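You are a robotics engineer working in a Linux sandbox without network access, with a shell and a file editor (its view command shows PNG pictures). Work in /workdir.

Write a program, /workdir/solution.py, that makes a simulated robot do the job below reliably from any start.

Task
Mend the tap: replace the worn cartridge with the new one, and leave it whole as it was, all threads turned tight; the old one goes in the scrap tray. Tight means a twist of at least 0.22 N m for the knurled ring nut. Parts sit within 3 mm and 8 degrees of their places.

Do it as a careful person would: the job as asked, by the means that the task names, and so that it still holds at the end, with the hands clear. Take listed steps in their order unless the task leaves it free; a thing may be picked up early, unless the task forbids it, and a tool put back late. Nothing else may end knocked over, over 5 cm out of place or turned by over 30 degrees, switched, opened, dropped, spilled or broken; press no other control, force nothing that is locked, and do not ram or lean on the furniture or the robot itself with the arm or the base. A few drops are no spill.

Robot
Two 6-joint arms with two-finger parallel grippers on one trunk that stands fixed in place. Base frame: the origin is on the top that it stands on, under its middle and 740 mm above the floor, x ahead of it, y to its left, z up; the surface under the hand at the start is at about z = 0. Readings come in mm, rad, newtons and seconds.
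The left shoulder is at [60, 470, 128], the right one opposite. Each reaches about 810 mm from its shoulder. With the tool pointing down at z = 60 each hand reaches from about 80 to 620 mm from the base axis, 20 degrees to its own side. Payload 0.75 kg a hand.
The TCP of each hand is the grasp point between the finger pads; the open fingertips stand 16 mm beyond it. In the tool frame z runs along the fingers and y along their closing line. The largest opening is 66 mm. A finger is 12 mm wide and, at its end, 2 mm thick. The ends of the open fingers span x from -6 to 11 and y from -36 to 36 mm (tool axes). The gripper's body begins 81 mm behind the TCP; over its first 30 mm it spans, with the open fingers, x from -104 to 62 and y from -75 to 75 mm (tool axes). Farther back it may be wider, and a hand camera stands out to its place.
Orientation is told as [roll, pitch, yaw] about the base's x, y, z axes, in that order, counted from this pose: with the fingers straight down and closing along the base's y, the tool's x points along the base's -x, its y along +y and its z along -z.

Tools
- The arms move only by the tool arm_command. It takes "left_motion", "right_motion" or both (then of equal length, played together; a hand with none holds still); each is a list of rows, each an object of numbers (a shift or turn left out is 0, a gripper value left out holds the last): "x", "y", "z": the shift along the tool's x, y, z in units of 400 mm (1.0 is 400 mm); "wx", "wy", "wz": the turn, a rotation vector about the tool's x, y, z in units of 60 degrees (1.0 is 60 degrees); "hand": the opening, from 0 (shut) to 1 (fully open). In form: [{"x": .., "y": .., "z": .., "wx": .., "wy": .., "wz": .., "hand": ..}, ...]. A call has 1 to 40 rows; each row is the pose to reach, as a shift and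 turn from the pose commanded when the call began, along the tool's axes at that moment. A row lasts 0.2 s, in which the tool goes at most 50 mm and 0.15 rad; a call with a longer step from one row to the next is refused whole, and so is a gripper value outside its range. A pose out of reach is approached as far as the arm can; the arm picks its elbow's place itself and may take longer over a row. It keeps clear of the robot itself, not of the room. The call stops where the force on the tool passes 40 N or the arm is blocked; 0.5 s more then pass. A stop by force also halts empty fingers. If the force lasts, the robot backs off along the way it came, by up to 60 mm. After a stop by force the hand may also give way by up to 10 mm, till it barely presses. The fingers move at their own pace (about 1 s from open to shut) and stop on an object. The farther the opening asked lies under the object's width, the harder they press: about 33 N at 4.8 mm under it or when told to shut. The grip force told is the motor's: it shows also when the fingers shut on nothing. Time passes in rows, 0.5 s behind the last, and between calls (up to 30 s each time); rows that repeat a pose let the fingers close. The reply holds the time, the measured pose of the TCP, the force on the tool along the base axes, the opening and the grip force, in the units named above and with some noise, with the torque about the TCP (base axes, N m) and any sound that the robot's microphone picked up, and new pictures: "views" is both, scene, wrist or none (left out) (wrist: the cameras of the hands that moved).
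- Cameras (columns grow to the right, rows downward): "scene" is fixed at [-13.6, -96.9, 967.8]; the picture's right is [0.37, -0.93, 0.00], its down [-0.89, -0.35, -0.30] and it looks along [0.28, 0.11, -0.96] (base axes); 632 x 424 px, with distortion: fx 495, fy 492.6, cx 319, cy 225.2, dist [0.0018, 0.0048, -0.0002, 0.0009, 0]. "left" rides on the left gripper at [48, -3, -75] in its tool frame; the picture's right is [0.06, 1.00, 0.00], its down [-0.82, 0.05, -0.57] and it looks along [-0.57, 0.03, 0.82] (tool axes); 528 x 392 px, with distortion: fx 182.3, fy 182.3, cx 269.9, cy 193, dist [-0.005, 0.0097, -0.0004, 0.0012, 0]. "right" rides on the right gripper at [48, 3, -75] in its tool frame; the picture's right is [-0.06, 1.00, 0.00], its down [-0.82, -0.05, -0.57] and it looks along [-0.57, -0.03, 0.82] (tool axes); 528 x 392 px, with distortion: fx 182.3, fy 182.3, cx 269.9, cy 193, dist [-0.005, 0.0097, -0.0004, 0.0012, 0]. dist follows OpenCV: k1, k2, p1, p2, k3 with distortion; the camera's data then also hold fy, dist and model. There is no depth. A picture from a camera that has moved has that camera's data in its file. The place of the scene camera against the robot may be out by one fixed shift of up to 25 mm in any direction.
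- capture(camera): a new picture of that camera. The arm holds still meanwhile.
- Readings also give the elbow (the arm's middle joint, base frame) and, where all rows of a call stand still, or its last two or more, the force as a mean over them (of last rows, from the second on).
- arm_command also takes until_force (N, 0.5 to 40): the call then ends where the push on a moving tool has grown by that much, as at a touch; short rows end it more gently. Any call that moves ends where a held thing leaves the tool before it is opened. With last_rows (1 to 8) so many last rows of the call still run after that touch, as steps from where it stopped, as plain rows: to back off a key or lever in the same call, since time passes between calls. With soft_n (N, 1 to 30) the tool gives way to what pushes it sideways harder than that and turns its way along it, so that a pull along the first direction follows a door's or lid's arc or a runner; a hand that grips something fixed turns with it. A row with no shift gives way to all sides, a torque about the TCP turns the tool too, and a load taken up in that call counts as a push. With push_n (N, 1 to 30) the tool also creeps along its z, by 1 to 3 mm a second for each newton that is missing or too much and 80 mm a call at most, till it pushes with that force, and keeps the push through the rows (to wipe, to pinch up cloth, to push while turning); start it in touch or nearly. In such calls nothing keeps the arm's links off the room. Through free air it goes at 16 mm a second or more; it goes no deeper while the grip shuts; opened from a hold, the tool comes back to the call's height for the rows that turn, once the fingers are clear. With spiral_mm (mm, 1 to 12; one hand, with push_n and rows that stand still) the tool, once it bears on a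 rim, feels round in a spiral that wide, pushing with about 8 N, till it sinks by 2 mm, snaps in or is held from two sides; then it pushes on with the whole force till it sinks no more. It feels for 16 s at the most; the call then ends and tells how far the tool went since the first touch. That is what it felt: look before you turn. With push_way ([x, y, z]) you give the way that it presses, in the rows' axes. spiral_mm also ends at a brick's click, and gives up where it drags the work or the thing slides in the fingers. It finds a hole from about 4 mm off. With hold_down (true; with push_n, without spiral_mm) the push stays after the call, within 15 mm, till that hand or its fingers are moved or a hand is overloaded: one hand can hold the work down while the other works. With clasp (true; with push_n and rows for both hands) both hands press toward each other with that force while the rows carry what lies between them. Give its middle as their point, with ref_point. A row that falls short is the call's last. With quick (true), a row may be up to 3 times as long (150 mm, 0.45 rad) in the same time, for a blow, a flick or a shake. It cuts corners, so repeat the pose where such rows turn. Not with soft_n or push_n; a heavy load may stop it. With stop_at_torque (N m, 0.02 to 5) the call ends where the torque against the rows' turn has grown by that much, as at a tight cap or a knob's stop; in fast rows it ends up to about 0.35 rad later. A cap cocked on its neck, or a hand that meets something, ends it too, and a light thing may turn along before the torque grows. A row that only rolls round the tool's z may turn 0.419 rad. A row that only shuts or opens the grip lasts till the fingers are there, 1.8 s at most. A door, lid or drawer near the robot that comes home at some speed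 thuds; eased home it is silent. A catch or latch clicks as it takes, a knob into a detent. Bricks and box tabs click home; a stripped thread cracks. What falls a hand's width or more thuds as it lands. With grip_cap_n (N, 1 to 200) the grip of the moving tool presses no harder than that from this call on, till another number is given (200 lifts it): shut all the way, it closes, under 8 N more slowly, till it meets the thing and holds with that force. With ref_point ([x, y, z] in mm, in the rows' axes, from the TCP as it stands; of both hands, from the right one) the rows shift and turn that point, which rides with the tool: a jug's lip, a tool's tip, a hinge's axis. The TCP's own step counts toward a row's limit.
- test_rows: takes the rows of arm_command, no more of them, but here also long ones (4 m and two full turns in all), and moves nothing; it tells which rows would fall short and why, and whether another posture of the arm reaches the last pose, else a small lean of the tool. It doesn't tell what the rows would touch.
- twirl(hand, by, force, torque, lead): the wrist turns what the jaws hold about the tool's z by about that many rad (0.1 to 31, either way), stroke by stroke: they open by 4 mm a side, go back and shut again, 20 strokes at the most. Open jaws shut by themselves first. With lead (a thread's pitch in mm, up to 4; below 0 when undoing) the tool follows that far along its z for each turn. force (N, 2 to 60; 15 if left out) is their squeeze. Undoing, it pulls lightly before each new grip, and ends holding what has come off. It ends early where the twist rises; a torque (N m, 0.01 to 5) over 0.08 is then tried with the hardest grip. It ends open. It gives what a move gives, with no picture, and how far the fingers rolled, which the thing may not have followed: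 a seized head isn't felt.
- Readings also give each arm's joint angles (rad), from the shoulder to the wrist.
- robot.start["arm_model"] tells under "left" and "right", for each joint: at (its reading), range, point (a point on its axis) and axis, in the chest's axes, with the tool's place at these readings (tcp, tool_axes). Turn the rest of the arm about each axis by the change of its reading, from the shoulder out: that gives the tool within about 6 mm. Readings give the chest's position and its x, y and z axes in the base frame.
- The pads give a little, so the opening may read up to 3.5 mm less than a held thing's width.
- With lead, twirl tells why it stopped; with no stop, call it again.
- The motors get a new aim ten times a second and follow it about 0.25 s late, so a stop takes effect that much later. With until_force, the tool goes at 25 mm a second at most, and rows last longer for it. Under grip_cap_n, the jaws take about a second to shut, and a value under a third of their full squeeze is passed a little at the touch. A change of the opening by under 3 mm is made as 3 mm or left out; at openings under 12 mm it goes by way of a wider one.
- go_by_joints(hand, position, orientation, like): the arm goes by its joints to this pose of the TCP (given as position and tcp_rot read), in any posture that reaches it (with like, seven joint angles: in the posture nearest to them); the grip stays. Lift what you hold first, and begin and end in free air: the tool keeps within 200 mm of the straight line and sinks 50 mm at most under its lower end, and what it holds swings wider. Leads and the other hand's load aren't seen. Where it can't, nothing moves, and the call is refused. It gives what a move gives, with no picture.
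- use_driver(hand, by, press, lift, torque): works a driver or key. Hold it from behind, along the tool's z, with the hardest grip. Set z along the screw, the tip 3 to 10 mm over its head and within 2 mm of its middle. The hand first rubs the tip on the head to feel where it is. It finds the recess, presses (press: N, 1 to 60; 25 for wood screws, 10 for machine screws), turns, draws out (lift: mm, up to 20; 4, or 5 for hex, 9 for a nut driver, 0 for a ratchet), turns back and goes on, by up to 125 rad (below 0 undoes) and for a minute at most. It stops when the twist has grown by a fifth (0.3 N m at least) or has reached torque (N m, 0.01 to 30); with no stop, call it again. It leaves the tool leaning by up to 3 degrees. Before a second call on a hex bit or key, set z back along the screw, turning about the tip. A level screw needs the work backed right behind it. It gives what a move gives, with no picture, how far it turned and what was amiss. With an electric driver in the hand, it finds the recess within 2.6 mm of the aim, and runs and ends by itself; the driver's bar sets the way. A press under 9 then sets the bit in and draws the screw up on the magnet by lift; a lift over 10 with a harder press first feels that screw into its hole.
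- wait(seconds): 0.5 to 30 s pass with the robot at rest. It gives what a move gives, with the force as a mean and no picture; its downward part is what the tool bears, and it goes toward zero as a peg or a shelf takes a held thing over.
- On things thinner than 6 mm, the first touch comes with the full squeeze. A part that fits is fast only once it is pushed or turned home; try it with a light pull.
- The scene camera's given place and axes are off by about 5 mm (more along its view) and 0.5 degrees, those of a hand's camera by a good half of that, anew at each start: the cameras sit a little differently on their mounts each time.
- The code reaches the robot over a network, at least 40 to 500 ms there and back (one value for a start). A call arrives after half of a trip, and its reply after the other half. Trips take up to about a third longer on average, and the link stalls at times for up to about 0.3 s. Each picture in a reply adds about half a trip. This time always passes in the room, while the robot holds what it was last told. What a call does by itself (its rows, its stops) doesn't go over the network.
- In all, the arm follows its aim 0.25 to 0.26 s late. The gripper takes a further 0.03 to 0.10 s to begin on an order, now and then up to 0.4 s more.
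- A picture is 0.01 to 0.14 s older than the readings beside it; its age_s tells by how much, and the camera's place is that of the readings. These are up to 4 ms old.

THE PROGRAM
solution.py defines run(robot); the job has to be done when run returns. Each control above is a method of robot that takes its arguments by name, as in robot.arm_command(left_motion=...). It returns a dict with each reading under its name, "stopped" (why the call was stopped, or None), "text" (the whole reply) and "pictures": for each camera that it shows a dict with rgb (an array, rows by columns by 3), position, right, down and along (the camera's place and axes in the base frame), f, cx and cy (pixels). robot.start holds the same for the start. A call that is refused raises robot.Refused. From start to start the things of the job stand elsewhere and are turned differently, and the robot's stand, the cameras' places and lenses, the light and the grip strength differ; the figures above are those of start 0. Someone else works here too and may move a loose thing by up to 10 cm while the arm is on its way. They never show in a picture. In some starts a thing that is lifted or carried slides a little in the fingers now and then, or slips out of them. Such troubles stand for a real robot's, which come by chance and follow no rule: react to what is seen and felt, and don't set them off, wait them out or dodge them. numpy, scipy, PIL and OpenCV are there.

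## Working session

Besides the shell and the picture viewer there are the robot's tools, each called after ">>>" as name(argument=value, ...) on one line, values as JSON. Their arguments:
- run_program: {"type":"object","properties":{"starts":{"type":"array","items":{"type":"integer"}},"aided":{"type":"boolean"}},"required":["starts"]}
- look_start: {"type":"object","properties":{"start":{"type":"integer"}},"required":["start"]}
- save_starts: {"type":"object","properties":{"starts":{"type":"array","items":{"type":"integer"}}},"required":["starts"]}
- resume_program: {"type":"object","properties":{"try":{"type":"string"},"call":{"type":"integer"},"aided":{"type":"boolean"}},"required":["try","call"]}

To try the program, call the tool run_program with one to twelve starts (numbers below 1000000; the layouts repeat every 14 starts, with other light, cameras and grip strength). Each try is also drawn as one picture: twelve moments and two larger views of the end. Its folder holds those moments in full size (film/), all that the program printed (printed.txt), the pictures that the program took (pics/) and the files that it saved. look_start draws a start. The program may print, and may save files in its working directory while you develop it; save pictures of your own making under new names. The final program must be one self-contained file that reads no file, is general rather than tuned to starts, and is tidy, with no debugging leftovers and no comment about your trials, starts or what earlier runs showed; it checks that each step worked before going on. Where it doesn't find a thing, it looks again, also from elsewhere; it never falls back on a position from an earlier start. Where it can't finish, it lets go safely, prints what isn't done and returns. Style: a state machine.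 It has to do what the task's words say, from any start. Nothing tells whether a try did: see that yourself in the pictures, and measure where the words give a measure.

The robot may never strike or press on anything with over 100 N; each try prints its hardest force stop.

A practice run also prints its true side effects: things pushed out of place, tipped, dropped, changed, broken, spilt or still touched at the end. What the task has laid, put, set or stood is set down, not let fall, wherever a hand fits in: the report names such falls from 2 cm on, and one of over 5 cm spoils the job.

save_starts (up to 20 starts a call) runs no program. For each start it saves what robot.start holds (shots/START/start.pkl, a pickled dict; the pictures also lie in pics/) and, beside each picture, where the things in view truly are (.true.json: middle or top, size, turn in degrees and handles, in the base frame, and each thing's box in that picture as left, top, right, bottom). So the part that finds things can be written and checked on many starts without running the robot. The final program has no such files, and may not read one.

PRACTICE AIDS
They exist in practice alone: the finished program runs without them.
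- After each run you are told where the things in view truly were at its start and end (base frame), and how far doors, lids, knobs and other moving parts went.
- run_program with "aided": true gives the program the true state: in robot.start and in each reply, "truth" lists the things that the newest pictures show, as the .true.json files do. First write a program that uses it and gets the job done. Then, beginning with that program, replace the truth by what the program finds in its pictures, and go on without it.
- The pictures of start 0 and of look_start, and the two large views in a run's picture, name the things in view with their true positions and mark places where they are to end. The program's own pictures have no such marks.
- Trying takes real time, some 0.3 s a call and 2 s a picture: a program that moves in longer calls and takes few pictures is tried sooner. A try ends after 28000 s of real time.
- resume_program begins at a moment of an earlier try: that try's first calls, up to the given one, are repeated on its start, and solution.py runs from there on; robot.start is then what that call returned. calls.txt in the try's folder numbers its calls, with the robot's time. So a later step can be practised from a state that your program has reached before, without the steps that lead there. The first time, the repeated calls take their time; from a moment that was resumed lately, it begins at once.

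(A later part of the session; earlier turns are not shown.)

```bash
cd /workdir; ls; cat src/a_geom.py
```

```text
__pycache__
an1.py
an2.py
an3.py
ba0.py
ba1.pkl
ba1.py
ba2.py
ba3.py
dev.py
fing.py
lib.py
mont.py
pics
runs
shots
solution.py
src
start0
v
"""Replace the cartridge of a mixer tap with a two-armed robot.

The hand cameras do the measuring: edges of known shapes (the fingers, the tap's foot plate, the round
parts) are fitted to the pictures, which tells how far the arm's readings are from the truth and where
things are.  A state machine takes the tap apart, swaps the cartridge and builds the tap up again, and
checks every step by sight and by feel.  Lengths are in mm, angles in rad, poses are 4 x 4 matrices.
"""
import cv2
import numpy as np
from scipy import ndimage
from scipy.spatial.transform import Rotation

DEG = np.pi / 180
UP = np.array([0.0, 0.0, 1.0])
FINGERS_DOWN = np.diag([-1.0, 1.0, -1.0])


# ---------------------------------------------------------------- geometry

def turn(vector):
    return cv2.Rodrigues(np.asarray(vector, float))[0]


def turn_of(matrix):
    return Rotation.from_matrix(matrix).as_rotvec()


def pose(position=(0, 0, 0), rotation=None):
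    out = np.eye(4)
    out[:3, 3] = position
    if rotation is not None:
        out[:3, :3] = rotation
    return out


def nudge(x):
    """The pose made of a shift x[:3] and a rotation vector x[3:]."""
    return pose(x[:3], turn(x[3:]))


def gap_between(start, goal):
    """The shift and turn, along the outer axes, that take one pose to the other."""
    return np.r_[goal[:3, 3] - start[:3, 3], turn_of(goal[:3, :3] @ start[:3, :3].T)]


def moved(start, x):
    """The pose after a shift and a turn about its own origin, along the outer axes."""
    return pose(start[:3, 3] + x[:3], turn(x[3:]) @ start[:3, :3])


def carry(frame, points):
    return np.asarray(points, float) @ frame[:3, :3].T + frame[:3, 3]


def inverse(frame):
    return pose(-frame[:3, :3].T @ frame[:3, 3], frame[:3, :3].T)


def norm(v):
    return float(np.linalg.norm(v))


def wrap(angle):
    return (angle + np.pi) % (2 * np.pi) - np.pi


def heading(v):
    return float(np.arctan2(v[1], v[0]))


def along(angle):
    return np.array([np.cos(angle), np.sin(angle), 0.0])


def upright(position, yaw=0.0):
    return pose(position, turn(yaw * UP))


def hand_down(position, yaw):
    """A tool pose with the fingers straight down and the camera looking towards yaw."""
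    return pose(position, turn(yaw * UP) @ FINGERS_DOWN)


def yaw_of_hand(tool):
    return heading(-tool[:3, 0])


def lean_of(frame):
    return float(np.arccos(np.clip(abs(frame[2, 2]), 0, 1)))


# ---------------------------------------------------------------- pictures

class Picture:
    """One camera picture, its lens and its stated place."""

    def __init__(self, data):
        self.rgb = np.asarray(data["rgb"], np.float32)
        self.height, self.width = self.rgb.shape[:2]
        self.focal = np.array([data["f"], data.get("fy", data["f"])], float)
        self.centre = np.array([data["cx"], data["cy"]], float) - 0.5
        self.dist = np.asarray(data.get("dist", np.zeros(5)), float)
        u, _, vt = np.linalg.svd(np.array([data["right"], data["down"], data["along"]], float).T)
        self.place = pose(data["position"], u @ vt)
        self.smooth = cv2.GaussianBlur(self.rgb, (0, 0), 0.6)

    def project(self, points):
        """Pixels of points given in the camera's frame."""
        z = np.maximum(points[..., 2], 1.0)
        x, y = np.clip(points[..., 0] / z, -3, 3), np.clip(points[..., 1] / z, -3, 3)
        k1, k2, p1, p2, k3 = self.dist
        r2 = x * x + y * y
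        radial = 1 + r2 * (k1 + r2 * (k2 + r2 * k3))
        u = x * radial + 2 * p1 * x * y + p2 * (r2 + 2 * x * x)
        v = y * radial + 2 * p2 * x * y + p1 * (r2 + 2 * y * y)
        return np.stack([u, v], -1) * self.focal + self.centre

    def rays(self, pixels):
        matrix = np.array([[self.focal[0], 0, self.centre[0]], [0, self.focal[1], self.centre[1]], [0, 0, 1]])
        flat = cv2.undistortPoints(np.asarray(pixels, float).reshape(-1, 1, 2), matrix, self.dist)[:, 0]
        return np.c_[flat, np.ones(len(flat))]

    def on_level(self, place, pixels, z):
        """Where the rays through these pixels meet the level z, for a camera at place."""
        rays = self.rays(pixels) @ place[:3, :3].T
        return place[:3, 3] + rays * ((z - place[2, 3]) / np.minimum(rays[:, 2], -1e-3))[:, None]

    def holds(self, pixels, margin=2):
        u, v = pixels[..., 0], pixels[..., 1]
        return (u > margin) & (v > margin) & (u < self.width - 1 - margin) & (v < self.height - 1 - margin)


def sample(image, pixels):
    """Bilinear values of an image at an array of pixels."""
    flat = np.asarray(pixels, np.float32).reshape(-1, 2)
    rows = -(-len(flat) // 1024)
    grid = np.resize(flat, (rows, 1024, 2))
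    values = cv2.remap(image, grid, None, cv2.INTER_LINEAR, borderMode=cv2.BORDER_REPLICATE)
    return values.reshape((rows * 1024,) + image.shape[2:])[:len(flat)].reshape(pixels.shape[:-1] + image.shape[2:])
```

```bash
cd /workdir; cat src/b_edges.py; cat dev.py; cat mont.py
```

```text
# ---------------------------------------------------------------- fitting edges

ANY = (0.0, 0.0, 0.0)
BRIGHTER = (0.3, 0.5, 0.2)
GREENER = (-1.0, 2.0, -1.0)


class Edges:
    """Points on the edges of a shape, each with its direction and the colour change that is expected
    on crossing it from left to right in the picture's sense (ANY if that is not known)."""

    def __init__(self, points, tangents, change=ANY, label=0):
        self.points = np.asarray(points, float).reshape(-1, 3)
        self.tangents = np.array(np.broadcast_to(tangents, self.points.shape), float)
        self.change = np.array(np.broadcast_to(change, self.points.shape), float)
        self.label = np.array(np.broadcast_to(label, len(self.points)))

    def __add__(self, other):
        return Edges(*(np.concatenate([getattr(self, key), getattr(other, key)])
                       for key in ("points", "tangents", "change", "label")))

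    def __getitem__(self, keep):
        return Edges(self.points[keep], self.tangents[keep], self.change[keep], self.label[keep])

    def __len__(self):
        return len(self.points)

    def seen(self, picture, frame):
        """Pixels and unit normals of the points, for the shape at frame in the camera's axes."""
        pixels = picture.project(carry(frame, self.points))
        ahead = picture.project(carry(frame, self.points + 0.1 * self.tangents)) - pixels
        ahead /= np.linalg.norm(ahead, axis=1)[:, None] + 1e-9
        return pixels, np.c_[ahead[:, 1], -ahead[:, 0]]


def line(a, b, count, change=ANY, label=0, span=(0.06, 0.94)):
    a, b = np.asarray(a, float), np.asarray(b, float)
    return Edges(a + np.linspace(*span, count)[:, None] * (b - a), (b - a) / norm(b - a), change, label)


def ring(radius, z, count=48, change=ANY, label=0):
    a = np.linspace(0, 2 * np.pi, count, endpoint=False)
    return Edges(np.c_[radius * np.cos(a), radius * np.sin(a), np.full(count, z)],
                 np.c_[np.sin(a), -np.cos(a), np.zeros(count)], change, label)


def hidden(points, eye, barrels):
    """Which points are hidden from the eye by upright cylinders (radius, bottom, top) round the axis."""
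    out = np.zeros(len(points), bool)
    way = eye - points
    rise = np.where(np.abs(way[:, 2]) < 1e-6, 1e-6, way[:, 2])
    nearest = -(points[:, :2] * way[:, :2]).sum(1) / ((way[:, :2] ** 2).sum(1) + 1e-9)
    for radius, bottom, top in barrels:
        a, b = (bottom - points[:, 2]) / rise, (top - points[:, 2]) / rise
        first, last = np.maximum(np.minimum(a, b), 0), np.minimum(np.maximum(a, b), 1)
        t = np.clip(nearest, first, last)
        out |= (last > first) & (np.linalg.norm(points[:, :2] + t[:, None] * way[:, :2], axis=1) < radius)
    return out


def contrast(picture, pixels, normals, change, half=0.6):
    """How strongly the picture changes across the edge points, in the way that is expected."""
    step = sample(picture.smooth, pixels + half * normals) - sample(picture.smooth, pixels - half * normals)
    return np.where(change.any(-1), (step * change).sum(-1), np.sqrt((step ** 2).mean(-1)))


def find_edges(picture, pixels, normals, change, reach):
    """The offset along each normal to the best edge within reach, and that edge's strength."""
    offsets = np.arange(-reach - 1, reach + 1.01, 0.25)
    profile = contrast(picture, pixels[:, None] + normals[:, None] * offsets[:, None], normals[:, None],
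                       change[:, None])
    peak = np.zeros_like(profile, bool)
    peak[:, 1:-1] = (profile[:, 1:-1] >= profile[:, :-2]) & (profile[:, 1:-1] >= profile[:, 2:])
    merit = np.where(peak & (np.abs(offsets) <= reach), profile, 0) * np.exp(-0.7 * (offsets / reach) ** 2)
    best = merit.argmax(1)
    strength = np.where(merit.max(1) > 0, profile[np.arange(len(best)), best], 0)
    weight = np.maximum(profile - 0.7 * strength[:, None], 0) * (np.abs(offsets - offsets[best][:, None]) <= 1)
    return (weight * offsets).sum(1) / (weight.sum(1) + 1e-9), strength


class Fit:
    """The result of fit_edges: the pose and, for each label, the share of points that lie on an edge."""

    def __init__(self, frame, x, edges, good):
        self.frame, self.x, self.edges, self.good = frame, x, edges, good

    def share(self, *labels):
        chosen = np.isin(self.edges.label, labels) if labels else np.ones(len(self.good), bool)
        return float(self.good[chosen].mean()) if chosen.sum() >= 5 else 0.0

    def count(self, *labels):
        return int((self.good & np.isin(self.edges.label, labels)).sum())


def fit_edges(picture, frame_of, edges_of, spread, x=None, reaches=(4, 2.5, 1.5, 1.5), faint=3.0):
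    """Finds the parameters x at which the shape's edges lie on the picture's.

    frame_of(x) is the shape's pose in the camera's axes, edges_of(pose) are its edges in view, and
    spread tells how far from zero each parameter is expected to be."""
    spread = np.asarray(spread, float)
    x = np.zeros(len(spread)) if x is None else np.array(x, float)
    for reach in reaches:
        edges = edges_of(frame_of(x))
        if len(edges) < 8:
            return Fit(frame_of(x), x, edges, np.zeros(len(edges), bool))
        pixels, normals = edges.seen(picture, frame_of(x))
        offset, strength = find_edges(picture, pixels, normals, edges.change, reach)
        targets = pixels + normals * offset[:, None]
        trust = np.clip(strength / faint - 1, 0, 1)

        def misses(y):
            return ((picture.project(carry(frame_of(y), edges.points)) - targets) * normals).sum(1)

        for width in (reach, reach / 2, reach / 3):
            miss = misses(x)
            slope = np.array([misses(x + 1e-3 * step) - miss for step in np.diag(spread)]).T / 1e-3
            weight = trust / (1 + (miss / width) ** 2) ** 2 / 0.7 ** 2
            x -= spread * np.linalg.solve(slope.T * weight @ slope + np.eye(len(x)),
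                                          slope.T @ (weight * miss) + x / spread)
    return Fit(frame_of(x), x, edges, (trust > 0.3) & (np.abs(misses(x)) < 0.9))


def merits(picture, edges, frames, half=1.5, enough=25.0):
    """How well the edges match the picture at each of many poses."""
    frames = np.asarray(frames)
    axes = frames[:, :3, :3].transpose(0, 2, 1)
    points = edges.points @ axes + frames[:, None, :3, 3]
    pixels = picture.project(points)
    ahead = picture.project(points + 0.1 * edges.tangents @ axes) - pixels
    ahead /= np.linalg.norm(ahead, axis=-1, keepdims=True) + 1e-9
    normals = np.stack([ahead[..., 1], -ahead[..., 0]], -1)
    values = contrast(picture, pixels, normals, edges.change[None], half)
    return (np.tanh(values / enough) * picture.holds(pixels)).mean(1)


def grid(*axes):
    return np.stack(np.meshgrid(*axes, indexing="ij"), -1).reshape(-1, len(axes))


def steps(limit, size):
    return np.arange(-round(limit / size), round(limit / size) + 1) * size


def shifted(frame, shifts):
    """Many copies of a pose, shifted along the outer axes."""
    frames = np.repeat(frame[None], len(shifts), 0)
    frames[:, :3, 3] += shifts
    return frames


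# ---------------------------------------------------------------- the fingers

# Corners of a finger's outline in the tool frame; y counts outwards from the gripping face.
FINGER = np.array([[22.9, 13.6, -39.7], [8.9, 0.0, 15.1], [-1.4, 0.0, 15.2], [-13.3, 0.0, -56.3]])


def finger_corners(gap, side):
    return (FINGER + [0, gap / 2, 0]) * [1, side, 1]


def finger_edges(gap):
    edges = None
    for side in (-1, 1):
        outer, tip_near, tip_far, root = finger_corners(gap, side)
        change = -side * np.array(BRIGHTER)
        for piece in (line(outer, tip_near, 20, change, span=(0.2, 0.95)),
                      line(tip_near, tip_far, 5, change, span=(0.25, 0.75)),
                      line(tip_far, root, 30, change, span=(0.03, 0.8))):
            edges = piece if edges is None else edges + piece
    return edges


def fit_mount(picture, stated, gap):
    """The camera's true pose on the hand, from the outline of the open fingers; None if it isn't seen."""
    edges = finger_edges(gap)
    shifts = grid(steps(9, 1.5), steps(9, 1.5), steps(14, 2))
    frames = shifted(inverse(stated), -shifts @ stated[:3, :3])
    start = shifts[merits(picture, edges, frames, 3.0).argmax()]
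    fit = fit_edges(picture, lambda x: inverse(moved(stated, x)), lambda frame: edges,
                    [3, 3, 5] + [0.4 * DEG] * 3, np.r_[start, 0, 0, 0], (6, 4, 2.5, 1.5))
    return inverse(fit.frame) if fit.share() > 0.75 else None


def behind_fingers(picture, mount, gap, pixels, margin=3):
    """Which pixels the fingers cover, or lie too close to them."""
    out = np.zeros(len(pixels), bool)
    for side in (-1, 1):
        corners = picture.project(carry(inverse(mount), finger_corners(gap, side)))
        inside = np.ones(len(pixels), bool)
        for a, b in zip(corners, corners[1:]):
            normal = np.array([b[1] - a[1], a[0] - b[0]]) / norm(b - a)
            inside &= -side * (pixels - a) @ normal < margin
        out |= inside
    return out
import pickle,glob,sys,json
for f in sorted(glob.glob('/workdir/src/*.py')): exec(compile(open(f).read(),f,'exec'))
from lib import rpy2R
from mont import mont
np.set_printoptions(precision=2,suppress=True,linewidth=200)
def overlay(P,items,crop=(130,0,410,280),s=3):
    x0,y0,x1,y1=crop
    im=cv2.resize(P.rgb[y0:y1,x0:x1],None,fx=s,fy=s,interpolation=cv2.INTER_CUBIC).clip(0,255).astype(np.uint8)
    for it in items:
        if it is None: continue
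        e,fr,good=(it.edges,it.frame,it.good) if hasattr(it,'edges') else (it[0],it[1],None)
        if not len(e): continue
        uv=P.project(carry(fr,e.points))
        for k,(u,v) in enumerate(uv):
            c=(255,255,0) if good is None else ((0,255,255) if good[k] else (255,0,0))
            cv2.circle(im,(int(((u-x0+.5)*s-.5)*16),int(((v-y0+.5)*s-.5)*16)),14,c,-1,cv2.LINE_AA,4)
    return im
def tool_of(e,h): return pose(e[h+'_position'],rpy2R(e[h+'_tcp_rot']))
import sys,glob
from PIL import Image,ImageDraw
def mont(files,out,cols=3,scale=1.0,crop=None):
    ims=[]
    for f in files:
        im=Image.open(f).convert('RGB') if isinstance(f,str) else Image.fromarray(f)
        if crop: im=im.crop(crop)
        im=im.resize((int(im.width*scale),int(im.height*scale)),Image.LANCZOS)
        if isinstance(f,str): ImageDraw.Draw(im).text((2,2),f.split('/')[-1],fill=(255,255,0))
        ims.append(im)
    w=max(i.width for i in ims);h=max(i.height for i in ims)
    cols=min(cols,len(ims))
    W=Image.new('RGB',(w*cols,h*((len(ims)+cols-1)//cols)))
    for j,im in enumerate(ims): W.paste(im,((j%cols)*w,(j//cols)*h))
    W.save(out)
if __name__=='__main__':
    cols=int(sys.argv[1]);scale=float(sys.argv[2]);crop=None if sys.argv[3]=='-' else tuple(map(int,sys.argv[3].split(',')))
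    mont(sys.argv[4:],'/workdir/v/a.png',cols,scale,crop)
```

```bash
cd /workdir; cat lib.py; cat ba3.py; cat solution.py
```

```text
import numpy as np, pickle, json
from scipy.spatial.transform import Rotation as Rot
R0=np.diag([-1.,1,-1])
def rpy2R(r): return Rot.from_euler('xyz',r).as_matrix()@R0
def R2rpy(R): return Rot.from_matrix(R@R0).as_euler('xyz')
def down(yaw=0,pitch=0,roll=0):
    return rpy2R(np.radians([roll,pitch,yaw]))
def rv(R): return Rot.from_matrix(R).as_rotvec()
def Rv(v): return Rot.from_rotvec(v).as_matrix()
np.set_printoptions(precision=2,suppress=True,linewidth=200)
class X:
    def __init__(s,robot):
        s.r=robot; s.last=robot.start; s.log=[]; s.n=0
        s.cmd={h:(s.p(h),s.R(h)) for h in('left','right')}
    def p(s,h): return np.array(s.last[h+'_position'],float)
    def R(s,h): return rpy2R(s.last[h+'_tcp_rot'])
    def F(s,h): return np.array(s.last[h+'_contact_force'],float)
    def call(s,name,**k):
        r=getattr(s.r,name)(**k)
        s.last={**s.last,**r}; s.reply=r
        return r
    def st(s,h,tag=''):
        L=s.last
        print(tag,h,'t',L['t'],'p',s.p(h),'rpy',np.degrees(L[h+'_tcp_rot']),'F',L[h+'_contact_force'],'T',L[h+'_wrist_torque'],'gap',L[h+'_finger_gap'],L[h+'_finger_force'],'stop',s.reply.get('stopped') if hasattr(s,'reply') else None)
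    def rows(s,d,w,n,hand=None,hold=0):
        out=[]
        for i in list(range(1,n+1))+[n]*hold:
            f=i/n
            row=dict(zip(('x','y','z','wx','wy','wz'),[float(v) for v in list(d*f/400)+list(w*f/np.radians(60))]))
            if hand is not None: row['hand']=float(hand)
            out.append(row)
        return out
    def rel(s,h,dp=(0,0,0),dw=(0,0,0),step=30,hand=None,hold=0,**k):
        p,R=s.cmd[h]
        dp=np.array(dp,float);dw=np.array(dw,float)
        n=max(1,int(np.ceil(max(np.linalg.norm(dp)/step,np.linalg.norm(dw)/0.13))))
        r=s.call('arm_command',**{h+'_motion':s.rows(R.T@dp,R.T@dw,n,hand,hold)},**k)
        s.cmd[h]=(p+dp,Rv(dw)@R)
        if r['stopped']: s.cmd[h]=(s.p(h),s.R(h))
        return r
    def to(s,h,p,R=None,**k):
        p0,R_=s.cmd[h]
        if R is None: R=R_
        return s.rel(h,np.array(p,float)-p0,rv(R@R_.T),**k)
    def fine(s,h,p,R,it=3):
        for i in range(it):
            s.rel(h,np.array(p)-s.p(h),rv(R@s.R(h).T),hold=1)
    def grip(s,h,mm,**k):
        return s.call('arm_command',**{h+'_motion':[{'hand':float(np.clip(mm/66,0,1))}]},**k)
    def cap(s,c,tag=''):
        r=s.call('capture',camera=c)
        e={k:v for k,v in s.last.items() if k not in('pictures','arm_model')}
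        e['pic']=r['pictures'][c]; e['cam']=c; e['tag']=tag
        s.log.append(e); return e['pic']
    def save(s,name='log.pkl'):
        pickle.dump(s.log,open(name,'wb'))
JI=[0,1,3,4,5,6]
class Kin:
    def __init__(s,start,h):
        m=start['arm_model'][h]; c=np.array(start['chest position']); A=np.array(start['chest axes']).T
        s.at=np.array(m['at'])[JI]; s.rng=np.array(m['range'])[JI]
        s.pt=np.array(m['point'])[JI]@A.T+c; s.ax=np.array(m['axis'])[JI]@A.T; s.ax/=np.linalg.norm(s.ax,axis=1)[:,None]
        s.p0=A@np.array(m['tcp'])+c; u,_,vt=np.linalg.svd(A@np.array(m['tool_axes']).T); s.R0=u@vt
    def fk(s,q,jac=False):
        R=np.eye(3);t=np.zeros(3);P=[];A=[]
        for i in range(6):
            P.append(R@s.pt[i]+t);A.append(R@s.ax[i])
            r=Rv(s.ax[i]*(q[i]-s.at[i])); t=t+R@(s.pt[i]-r@s.pt[i]); R=R@r
        p=R@s.p0+t
        if not jac: return p,R@s.R0
        A=np.array(A);return p,R@s.R0,np.vstack([np.cross(A,p-np.array(P)).T,A.T])
    def ik(s,p,R,q):
        q=np.array(q,float)
        for i in range(30):
            p1,R1,J=s.fk(q,True); e=np.r_[p-p1,rv(R@R1.T)]
            d=np.linalg.solve(J,e); q+=d/max(1,np.abs(d).max()/0.4)
            if np.abs(d).max()<1e-7:break
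        return q
def tr(x,*names):
    for t in x.last.get('truth',[]):
        if 'centre' in t and any(n in t['name'] for n in names): print('    ',t['name'],t['centre'],t['yaw'],t['tilt'],t['foot_top_z'])
def txt(x):
    print('   >>',' | '.join(l for l in x.reply['text'].split('\n') if not l.startswith(('left','right','chest','t:'))),{k:v for k,v in x.reply.items() if not k.startswith(('left','right','chest','t','pictures','stopped'))})
def roll(x,h,a,step=0.4,dz=0,**k):
    p,R=x.cmd[h]; n=max(1,int(np.ceil(abs(a)/step)))
    r=x.call('arm_command',**{h+'_motion':x.rows(np.array([0,0,dz*1.]),np.array([0,0,a*1.]),n)},**k)
    x.cmd[h]=(p+R[:,2]*dz,R@Rv([0,0,a]))
    if r['stopped']: x.cmd[h]=(x.p(h),x.R(h))
from dev import *
s=pickle.load(open('shots/0/start.pkl','rb'));P=Picture(s['pictures']['left']);stated=inverse(tool_of(s,'left'))@P.place
mount=fit_mount(P,stated,66)
TAP=upright([215,50,0])
D=dict(b=60,h=10,tw=12,tl=82,th=6,lev_r=18.3,sh_r=28,sh_hole=12.5,nut_r=24.5,nut_hole=12.5,nutb_r=25,car_r=17.2,car_z=110,col_r=11,col_z=121,stem_r=5,stem_z=139,neck_r=20.8,neck_z=96,body_r=28,body_z=78,f=1.0)
def plate(d):
    a=50;b,h,tw,tl,th=[d[k] for k in('b','h','tw','tl','th')];E=None
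    for s in(1,-1):
        for p,q,n,z in(((a,b),(a,-b),30,h),((a,-b),(tw+2,-b),10,h),((-tw-2,-b),(-a,-b),10,h),((tw,-b-3),(tw,-tl),4,th),((tw,-tl),(-tw,-tl),6,th),((-tw,-tl),(-tw,-b-3),4,th)):
            l=line((s*p[0],s*p[1],z),(s*q[0],s*q[1],z),n,GREENER,0,(.1,.9) if n<8 else(.04,.96));E=l if E is None else E+l
    return E
CAR=[(17,78,109.5),(11,110,120.5),(4.8,120,139.5)]
def model(d,st):
    E=plate(d);R=lambda r,z,l,n=48:ring(d.get(r,r),d.get(z,z),n,label=l)
    if st=='lev': return E+R('lev_r',149,1)+R('sh_r',120,2),[(21.5,124,146)]
    if st=='sh': return E+R('sh_r',120,2)+R('sh_hole',120,3,24)+R('stem_r','stem_z',8,16),[(5.5,121,137)]
    if st=='nut': return E+R('nut_r',114,4)+R('nutb_r',86,5)+R('body_r','body_z',10)+R('stem_r','stem_z',8,16),[(24.5,86.2,113.2),(12,114,120),(5.5,121,137)]
    if st=='car': return E+R('car_r','car_z',6)+R('col_r','col_z',7,32)+R('stem_r','stem_z',8,16)+R('neck_r','neck_z',9)+R('body_r','body_z',10),[(20.5,78,95),(17,96,109),(10.5,110,119.5),(5.5,122,137)]
    if st=='neck': return E+R('neck_r','neck_z',9)+R('body_r','body_z',10),[(20.5,78,95)]
LOG={r:pickle.load(open(f'runs/{r}_start0/log.pkl','rb')) for r in('003','005','006','007','008')}
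V=[]
for st,l in dict(lev=[('003',0),('003',1),('003',2),('003',3),('003',4),('005',0),('005',1)],sh=[('005',8),('005',9),('005',10)],nut=[('006',3),('006',4),('007',0)],car=[('008',6),('008',7),('008',8)],neck=[('008',15),('008',16)]).items():
    for r,i in l:
        e=LOG[r][i];V.append(dict(st=st,P=Picture(e['pic']),T=moved(tool_of(e,'left'),np.r_[0.7,-2.1,1.3,np.array([.1,-1.1,.85])*DEG]),gap=e['left_finger_gap'],x=np.zeros(6),n=(r,i)))
def fr(v,x): return inverse(moved(v['T'],x)@mount)@TAP
def vis(v,d,frame):
    E,B=model(d,v['st']);eye=inverse(frame)[:3,3];uv=v['P'].project(carry(frame,E.points))
    top={'lev':120,'sh':120}.get(v['st'],78)
    hid=hidden(E.points,eye,B)|((E.label==0)&hidden(E.points,eye,[(31,12,top)]+[(r+2,a,b+1) for r,a,b in B]))
    return ~hid&v['P'].holds(uv)&~behind_fingers(v['P'],mount,v['gap'],uv)
keys=[k for k in D if k!='f']
SP=np.array([3,3,3,.02,.02,.02])
for it in range(7):
    H=np.eye(len(keys))/9;g=np.zeros(len(keys))
    for v in V:
        f=fit_edges(v['P'],lambda x:fr(v,x),lambda frame:model(D,v['st'])[0][vis(v,D,frame)],SP,v['x'],reaches=(4,2.5,1.5) if it==0 else(2,1.5));v['x']=f.x;v['f']=f
        m=vis(v,D,f.frame);E=model(D,v['st'])[0][m];px,n=E.seen(v['P'],f.frame);o,sg=find_edges(v['P'],px,n,E.change,3 if it<3 else 1.5);tg=px+n*o[:,None]
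        def res(d,x): return ((v['P'].project(carry(fr(v,x),model(d,v['st'])[0].points[m]))-tg)*n).sum(1)
        r=res(D,v['x']);w=np.clip(sg/3-1,0,1)/(1+(r/(1.5 if it<3 else .6))**2)**2/.25
        Jx=np.array([res(D,v['x']+1e-3*e)-r for e in np.diag(SP)]).T/1e-3
        Jd=np.array([res({**D,k:D[k]+.01},v['x'])-r for k in keys]).T/.01
        A=np.linalg.inv(Jx.T*w@Jx+np.eye(6));B=Jx.T*w@Jd;H+=Jd.T*w@Jd-B.T@A@B;g+=Jd.T*w@r-B.T@A@(Jx.T*w@r+v['x']/SP)
    dv=-np.linalg.solve(H,g)
    for k,e in zip(keys,dv):D[k]+=e
print({k:(round(float(D[k]),2),round(float(s),2)) for k,s in zip(keys,np.sqrt(np.diag(np.linalg.inv(H))))})
for v in V: print(v['st'],v['n'],v['x'][:3],v['x'][3:]/DEG,{int(l):round(v['f'].share(l),2) for l in set(v['f'].edges.label)})
mont([overlay(V[i]['P'],[V[i]['f']],(190,60,350,260),3) for i in(0,2,4,5,7,8,10,11,13,14,16,17)],'v/a.png',4)
import sys,os
sys.path.insert(0,'/workdir')
from lib import *
def run(robot):
    x=X(robot)
    h='left'
    R=down(-90,1.2,-0.4)
    A=np.array([214.5,52.2,0.])
    z=np.array([0,0,1.])
    def side(zz,tag):
        x.to('right',[215,-90,zz],down(90,-50)); x.st('right'); x.cap('right',tag)
    x.rel(h,60*z,step=8); x.cap(h);tr(x,'nut')
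    x.to(h,x.cmd[h][0]+60*z,R); x.cap(h);tr(x,'nut')
    x.to('right',[215,-200,200],down(90,-50));side(140,'side')
    x.to('right',[215,-200,200],down(90,-50))
    x.to(h,[215,60,260],down(-90,-55)); x.to('right',[215,-60,220],down(90,-75)); x.cap('right','nut under')
    x.to('right',[215,-200,200],down(90,-50)); x.to(h,A+220*z,R)
    B=np.array([115,190,0.])
    x.to(h,B+200*z); x.to(h,B+70*z); x.fine(h,B+50*z,R); x.cap(h);tr(x,'nut')
    x.rel(h,-50*z,step=3,until_force=6); x.st(h,'down');tr(x,'nut')
    x.grip(h,66); x.rel(h,60*z); x.cap(h);tr(x,'nut')
    x.rel(h,120*z)
    x.to(h,A+190*z,R); x.fine(h,A+160*z,R); x.st(h); x.cap(h)
    x.to(h,x.cmd[h][0]-40*z,step=8); x.fine(h,A+119*z,R); x.st(h,'pre'); x.cap(h)
    x.grip(h,0); x.st(h,'grip'); x.cap(h)
    for i in range(8):
        x.rel(h,5*z,step=2.5); x.st(h,'pull')
    x.cap(h);tr(x,'worn')
    x.rel(h,60*z); x.cap(h); side(140,'side2')
    x.to('right',[215,-200,200],down(90,-50))
    x.to(h,[215,60,260],down(-90,-55)); x.to('right',[215,-60,220],down(90,-75)); x.cap('right','cart under')
    x.to('right',[215,-200,200],down(90,-50)); x.to(h,A+220*z,R)
    B=np.array([130,100,0.])
    x.to(h,B+200*z); x.to(h,B+90*z); x.fine(h,B+60*z,R); x.cap(h);tr(x,'worn')
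    x.rel(h,-50*z,step=3,until_force=6); x.st(h,'down');tr(x,'worn')
    x.grip(h,66); x.rel(h,60*z); x.cap(h);tr(x,'worn')
    x.rel(h,120*z)
    x.to(h,A+190*z,R); x.fine(h,A+120*z,R); x.st(h); x.cap(h)
    x.fine(h,A+[0,-40,120],R); x.st(h); x.cap(h)
    x.save()
```

```bash
cd /workdir; python3 mont.py 3 1.0 - start0/pics/000_scene.png start0/pics/000_left.png start0/pics/000_right.png; ls runs; ls runs/008_start0 runs/008_start0/pics; cat shots/0/pics/*scene*.true.json | head -150
```

```text
002_start1
003_start0
004_start0
004_start4
005_start0
006_start0
007_start0
008_start0
runs/008_start0:
calls.txt
film
film.png
log.pkl
pics
printed.txt
solution.py

runs/008_start0/pics:
173_left.json
173_left.png
176_left.json
176_left.png
179_right.json
179_right.png
184_right.json
184_right.png
193_left.json
193_left.png
197_left.json
197_left.png
204_left.json
204_left.png
209_left.json
209_left.png
211_left.json
211_left.png
221_left.json
221_left.png
223_left.json
223_left.png
225_right.json
225_right.png
230_right.json
230_right.png
239_left.json
239_left.png
243_left.json
243_left.png
249_left.json
249_left.png
254_left.json
254_left.png
{"time_s": 0.0, "things": [{"name": "new cartridge", "centre": [325.0, 1.0, 31.0], "size": [35.0, 35.0, 62.0], "yaw": 120.0, "tilt": 0, "foot_top_z": [0.0, 62.0], "box": [318, 183, 335, 203]}, {"name": "chrome shroud", "centre": [215.0, 50.0, 99.0], "size": [57.0, 57.0, 42.0], "yaw": -90.0, "tilt": 0, "foot_top_z": [78.0, 120.0], "box": [263, 203, 296, 238]}, {"name": "tap lever", "centre": [215.0, 18.0, 137.0], "size": [105.0, 42.0, 25.0], "yaw": -90.0, "tilt": 0, "foot_top_z": [124.0, 149.0], "box": [266, 200, 325, 234]}, {"name": "scrap tray", "top": [212.0, -259.0, 4.0], "size": [124.0, 104.0], "yaw": -172.0}, {"name": "scrap tray",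 "centre": [212.0, -259.0, 15.0], "size": [130.0, 110.0, 30.0], "yaw": -172.0, "tilt": 0, "foot_top_z": [0.0, 30.0], "box": [397, 252, 467, 330]}, {"name": "mixer tap leaflet", "centre": [569.0, -110.0, 133.0], "size": [420.0, 193.0, 265.0], "yaw": -110.0, "tilt": 0, "foot_top_z": [0.0, 265.0], "box": [313, -1, 571, 206]}]}
```

View /workdir/v/a.png

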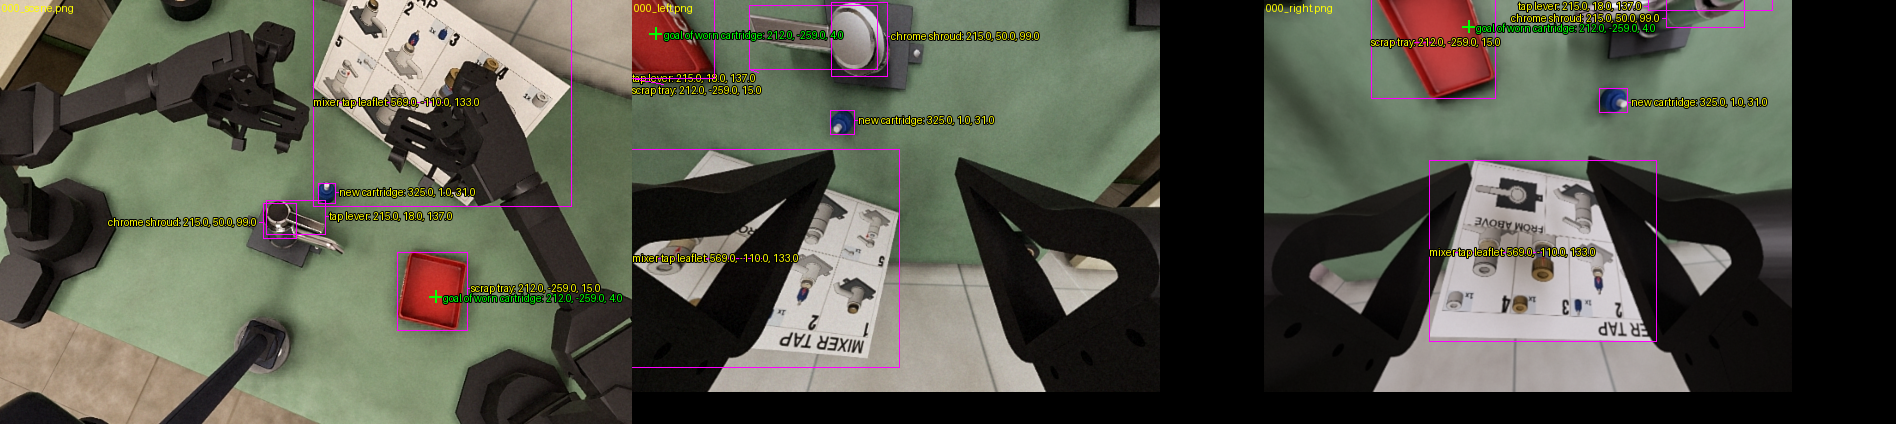

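```bash
cd /workdir; python3 - <<'E'
import pickle
for r in('005','006','007','008'):
    L=pickle.load(open(f'runs/{r}_start0/log.pkl','rb'))
    for i,e in enumerate(L): print(r,i,e['cam'],e['tag'],e[e['cam']+'_position'],e[e['cam']+'_finger_gap'])
E
python3 mont.py 4 1.6 120,0,420,290 runs/008_start0/pics/{173,176,193,197,204,209,211,221,223,239,243,254}_left.png
```

```text
005 0 left  [209.4, 55.6, 140.1] 66.0
005 1 left  [214.1, 57.3, 140.4] 40.0
005 2 left  [209.7, 55.4, 202.0] 36.6Traceback (most recent call last):
  File "<stdin>", line 4, in <module>
KeyError: 'scene_position'
```

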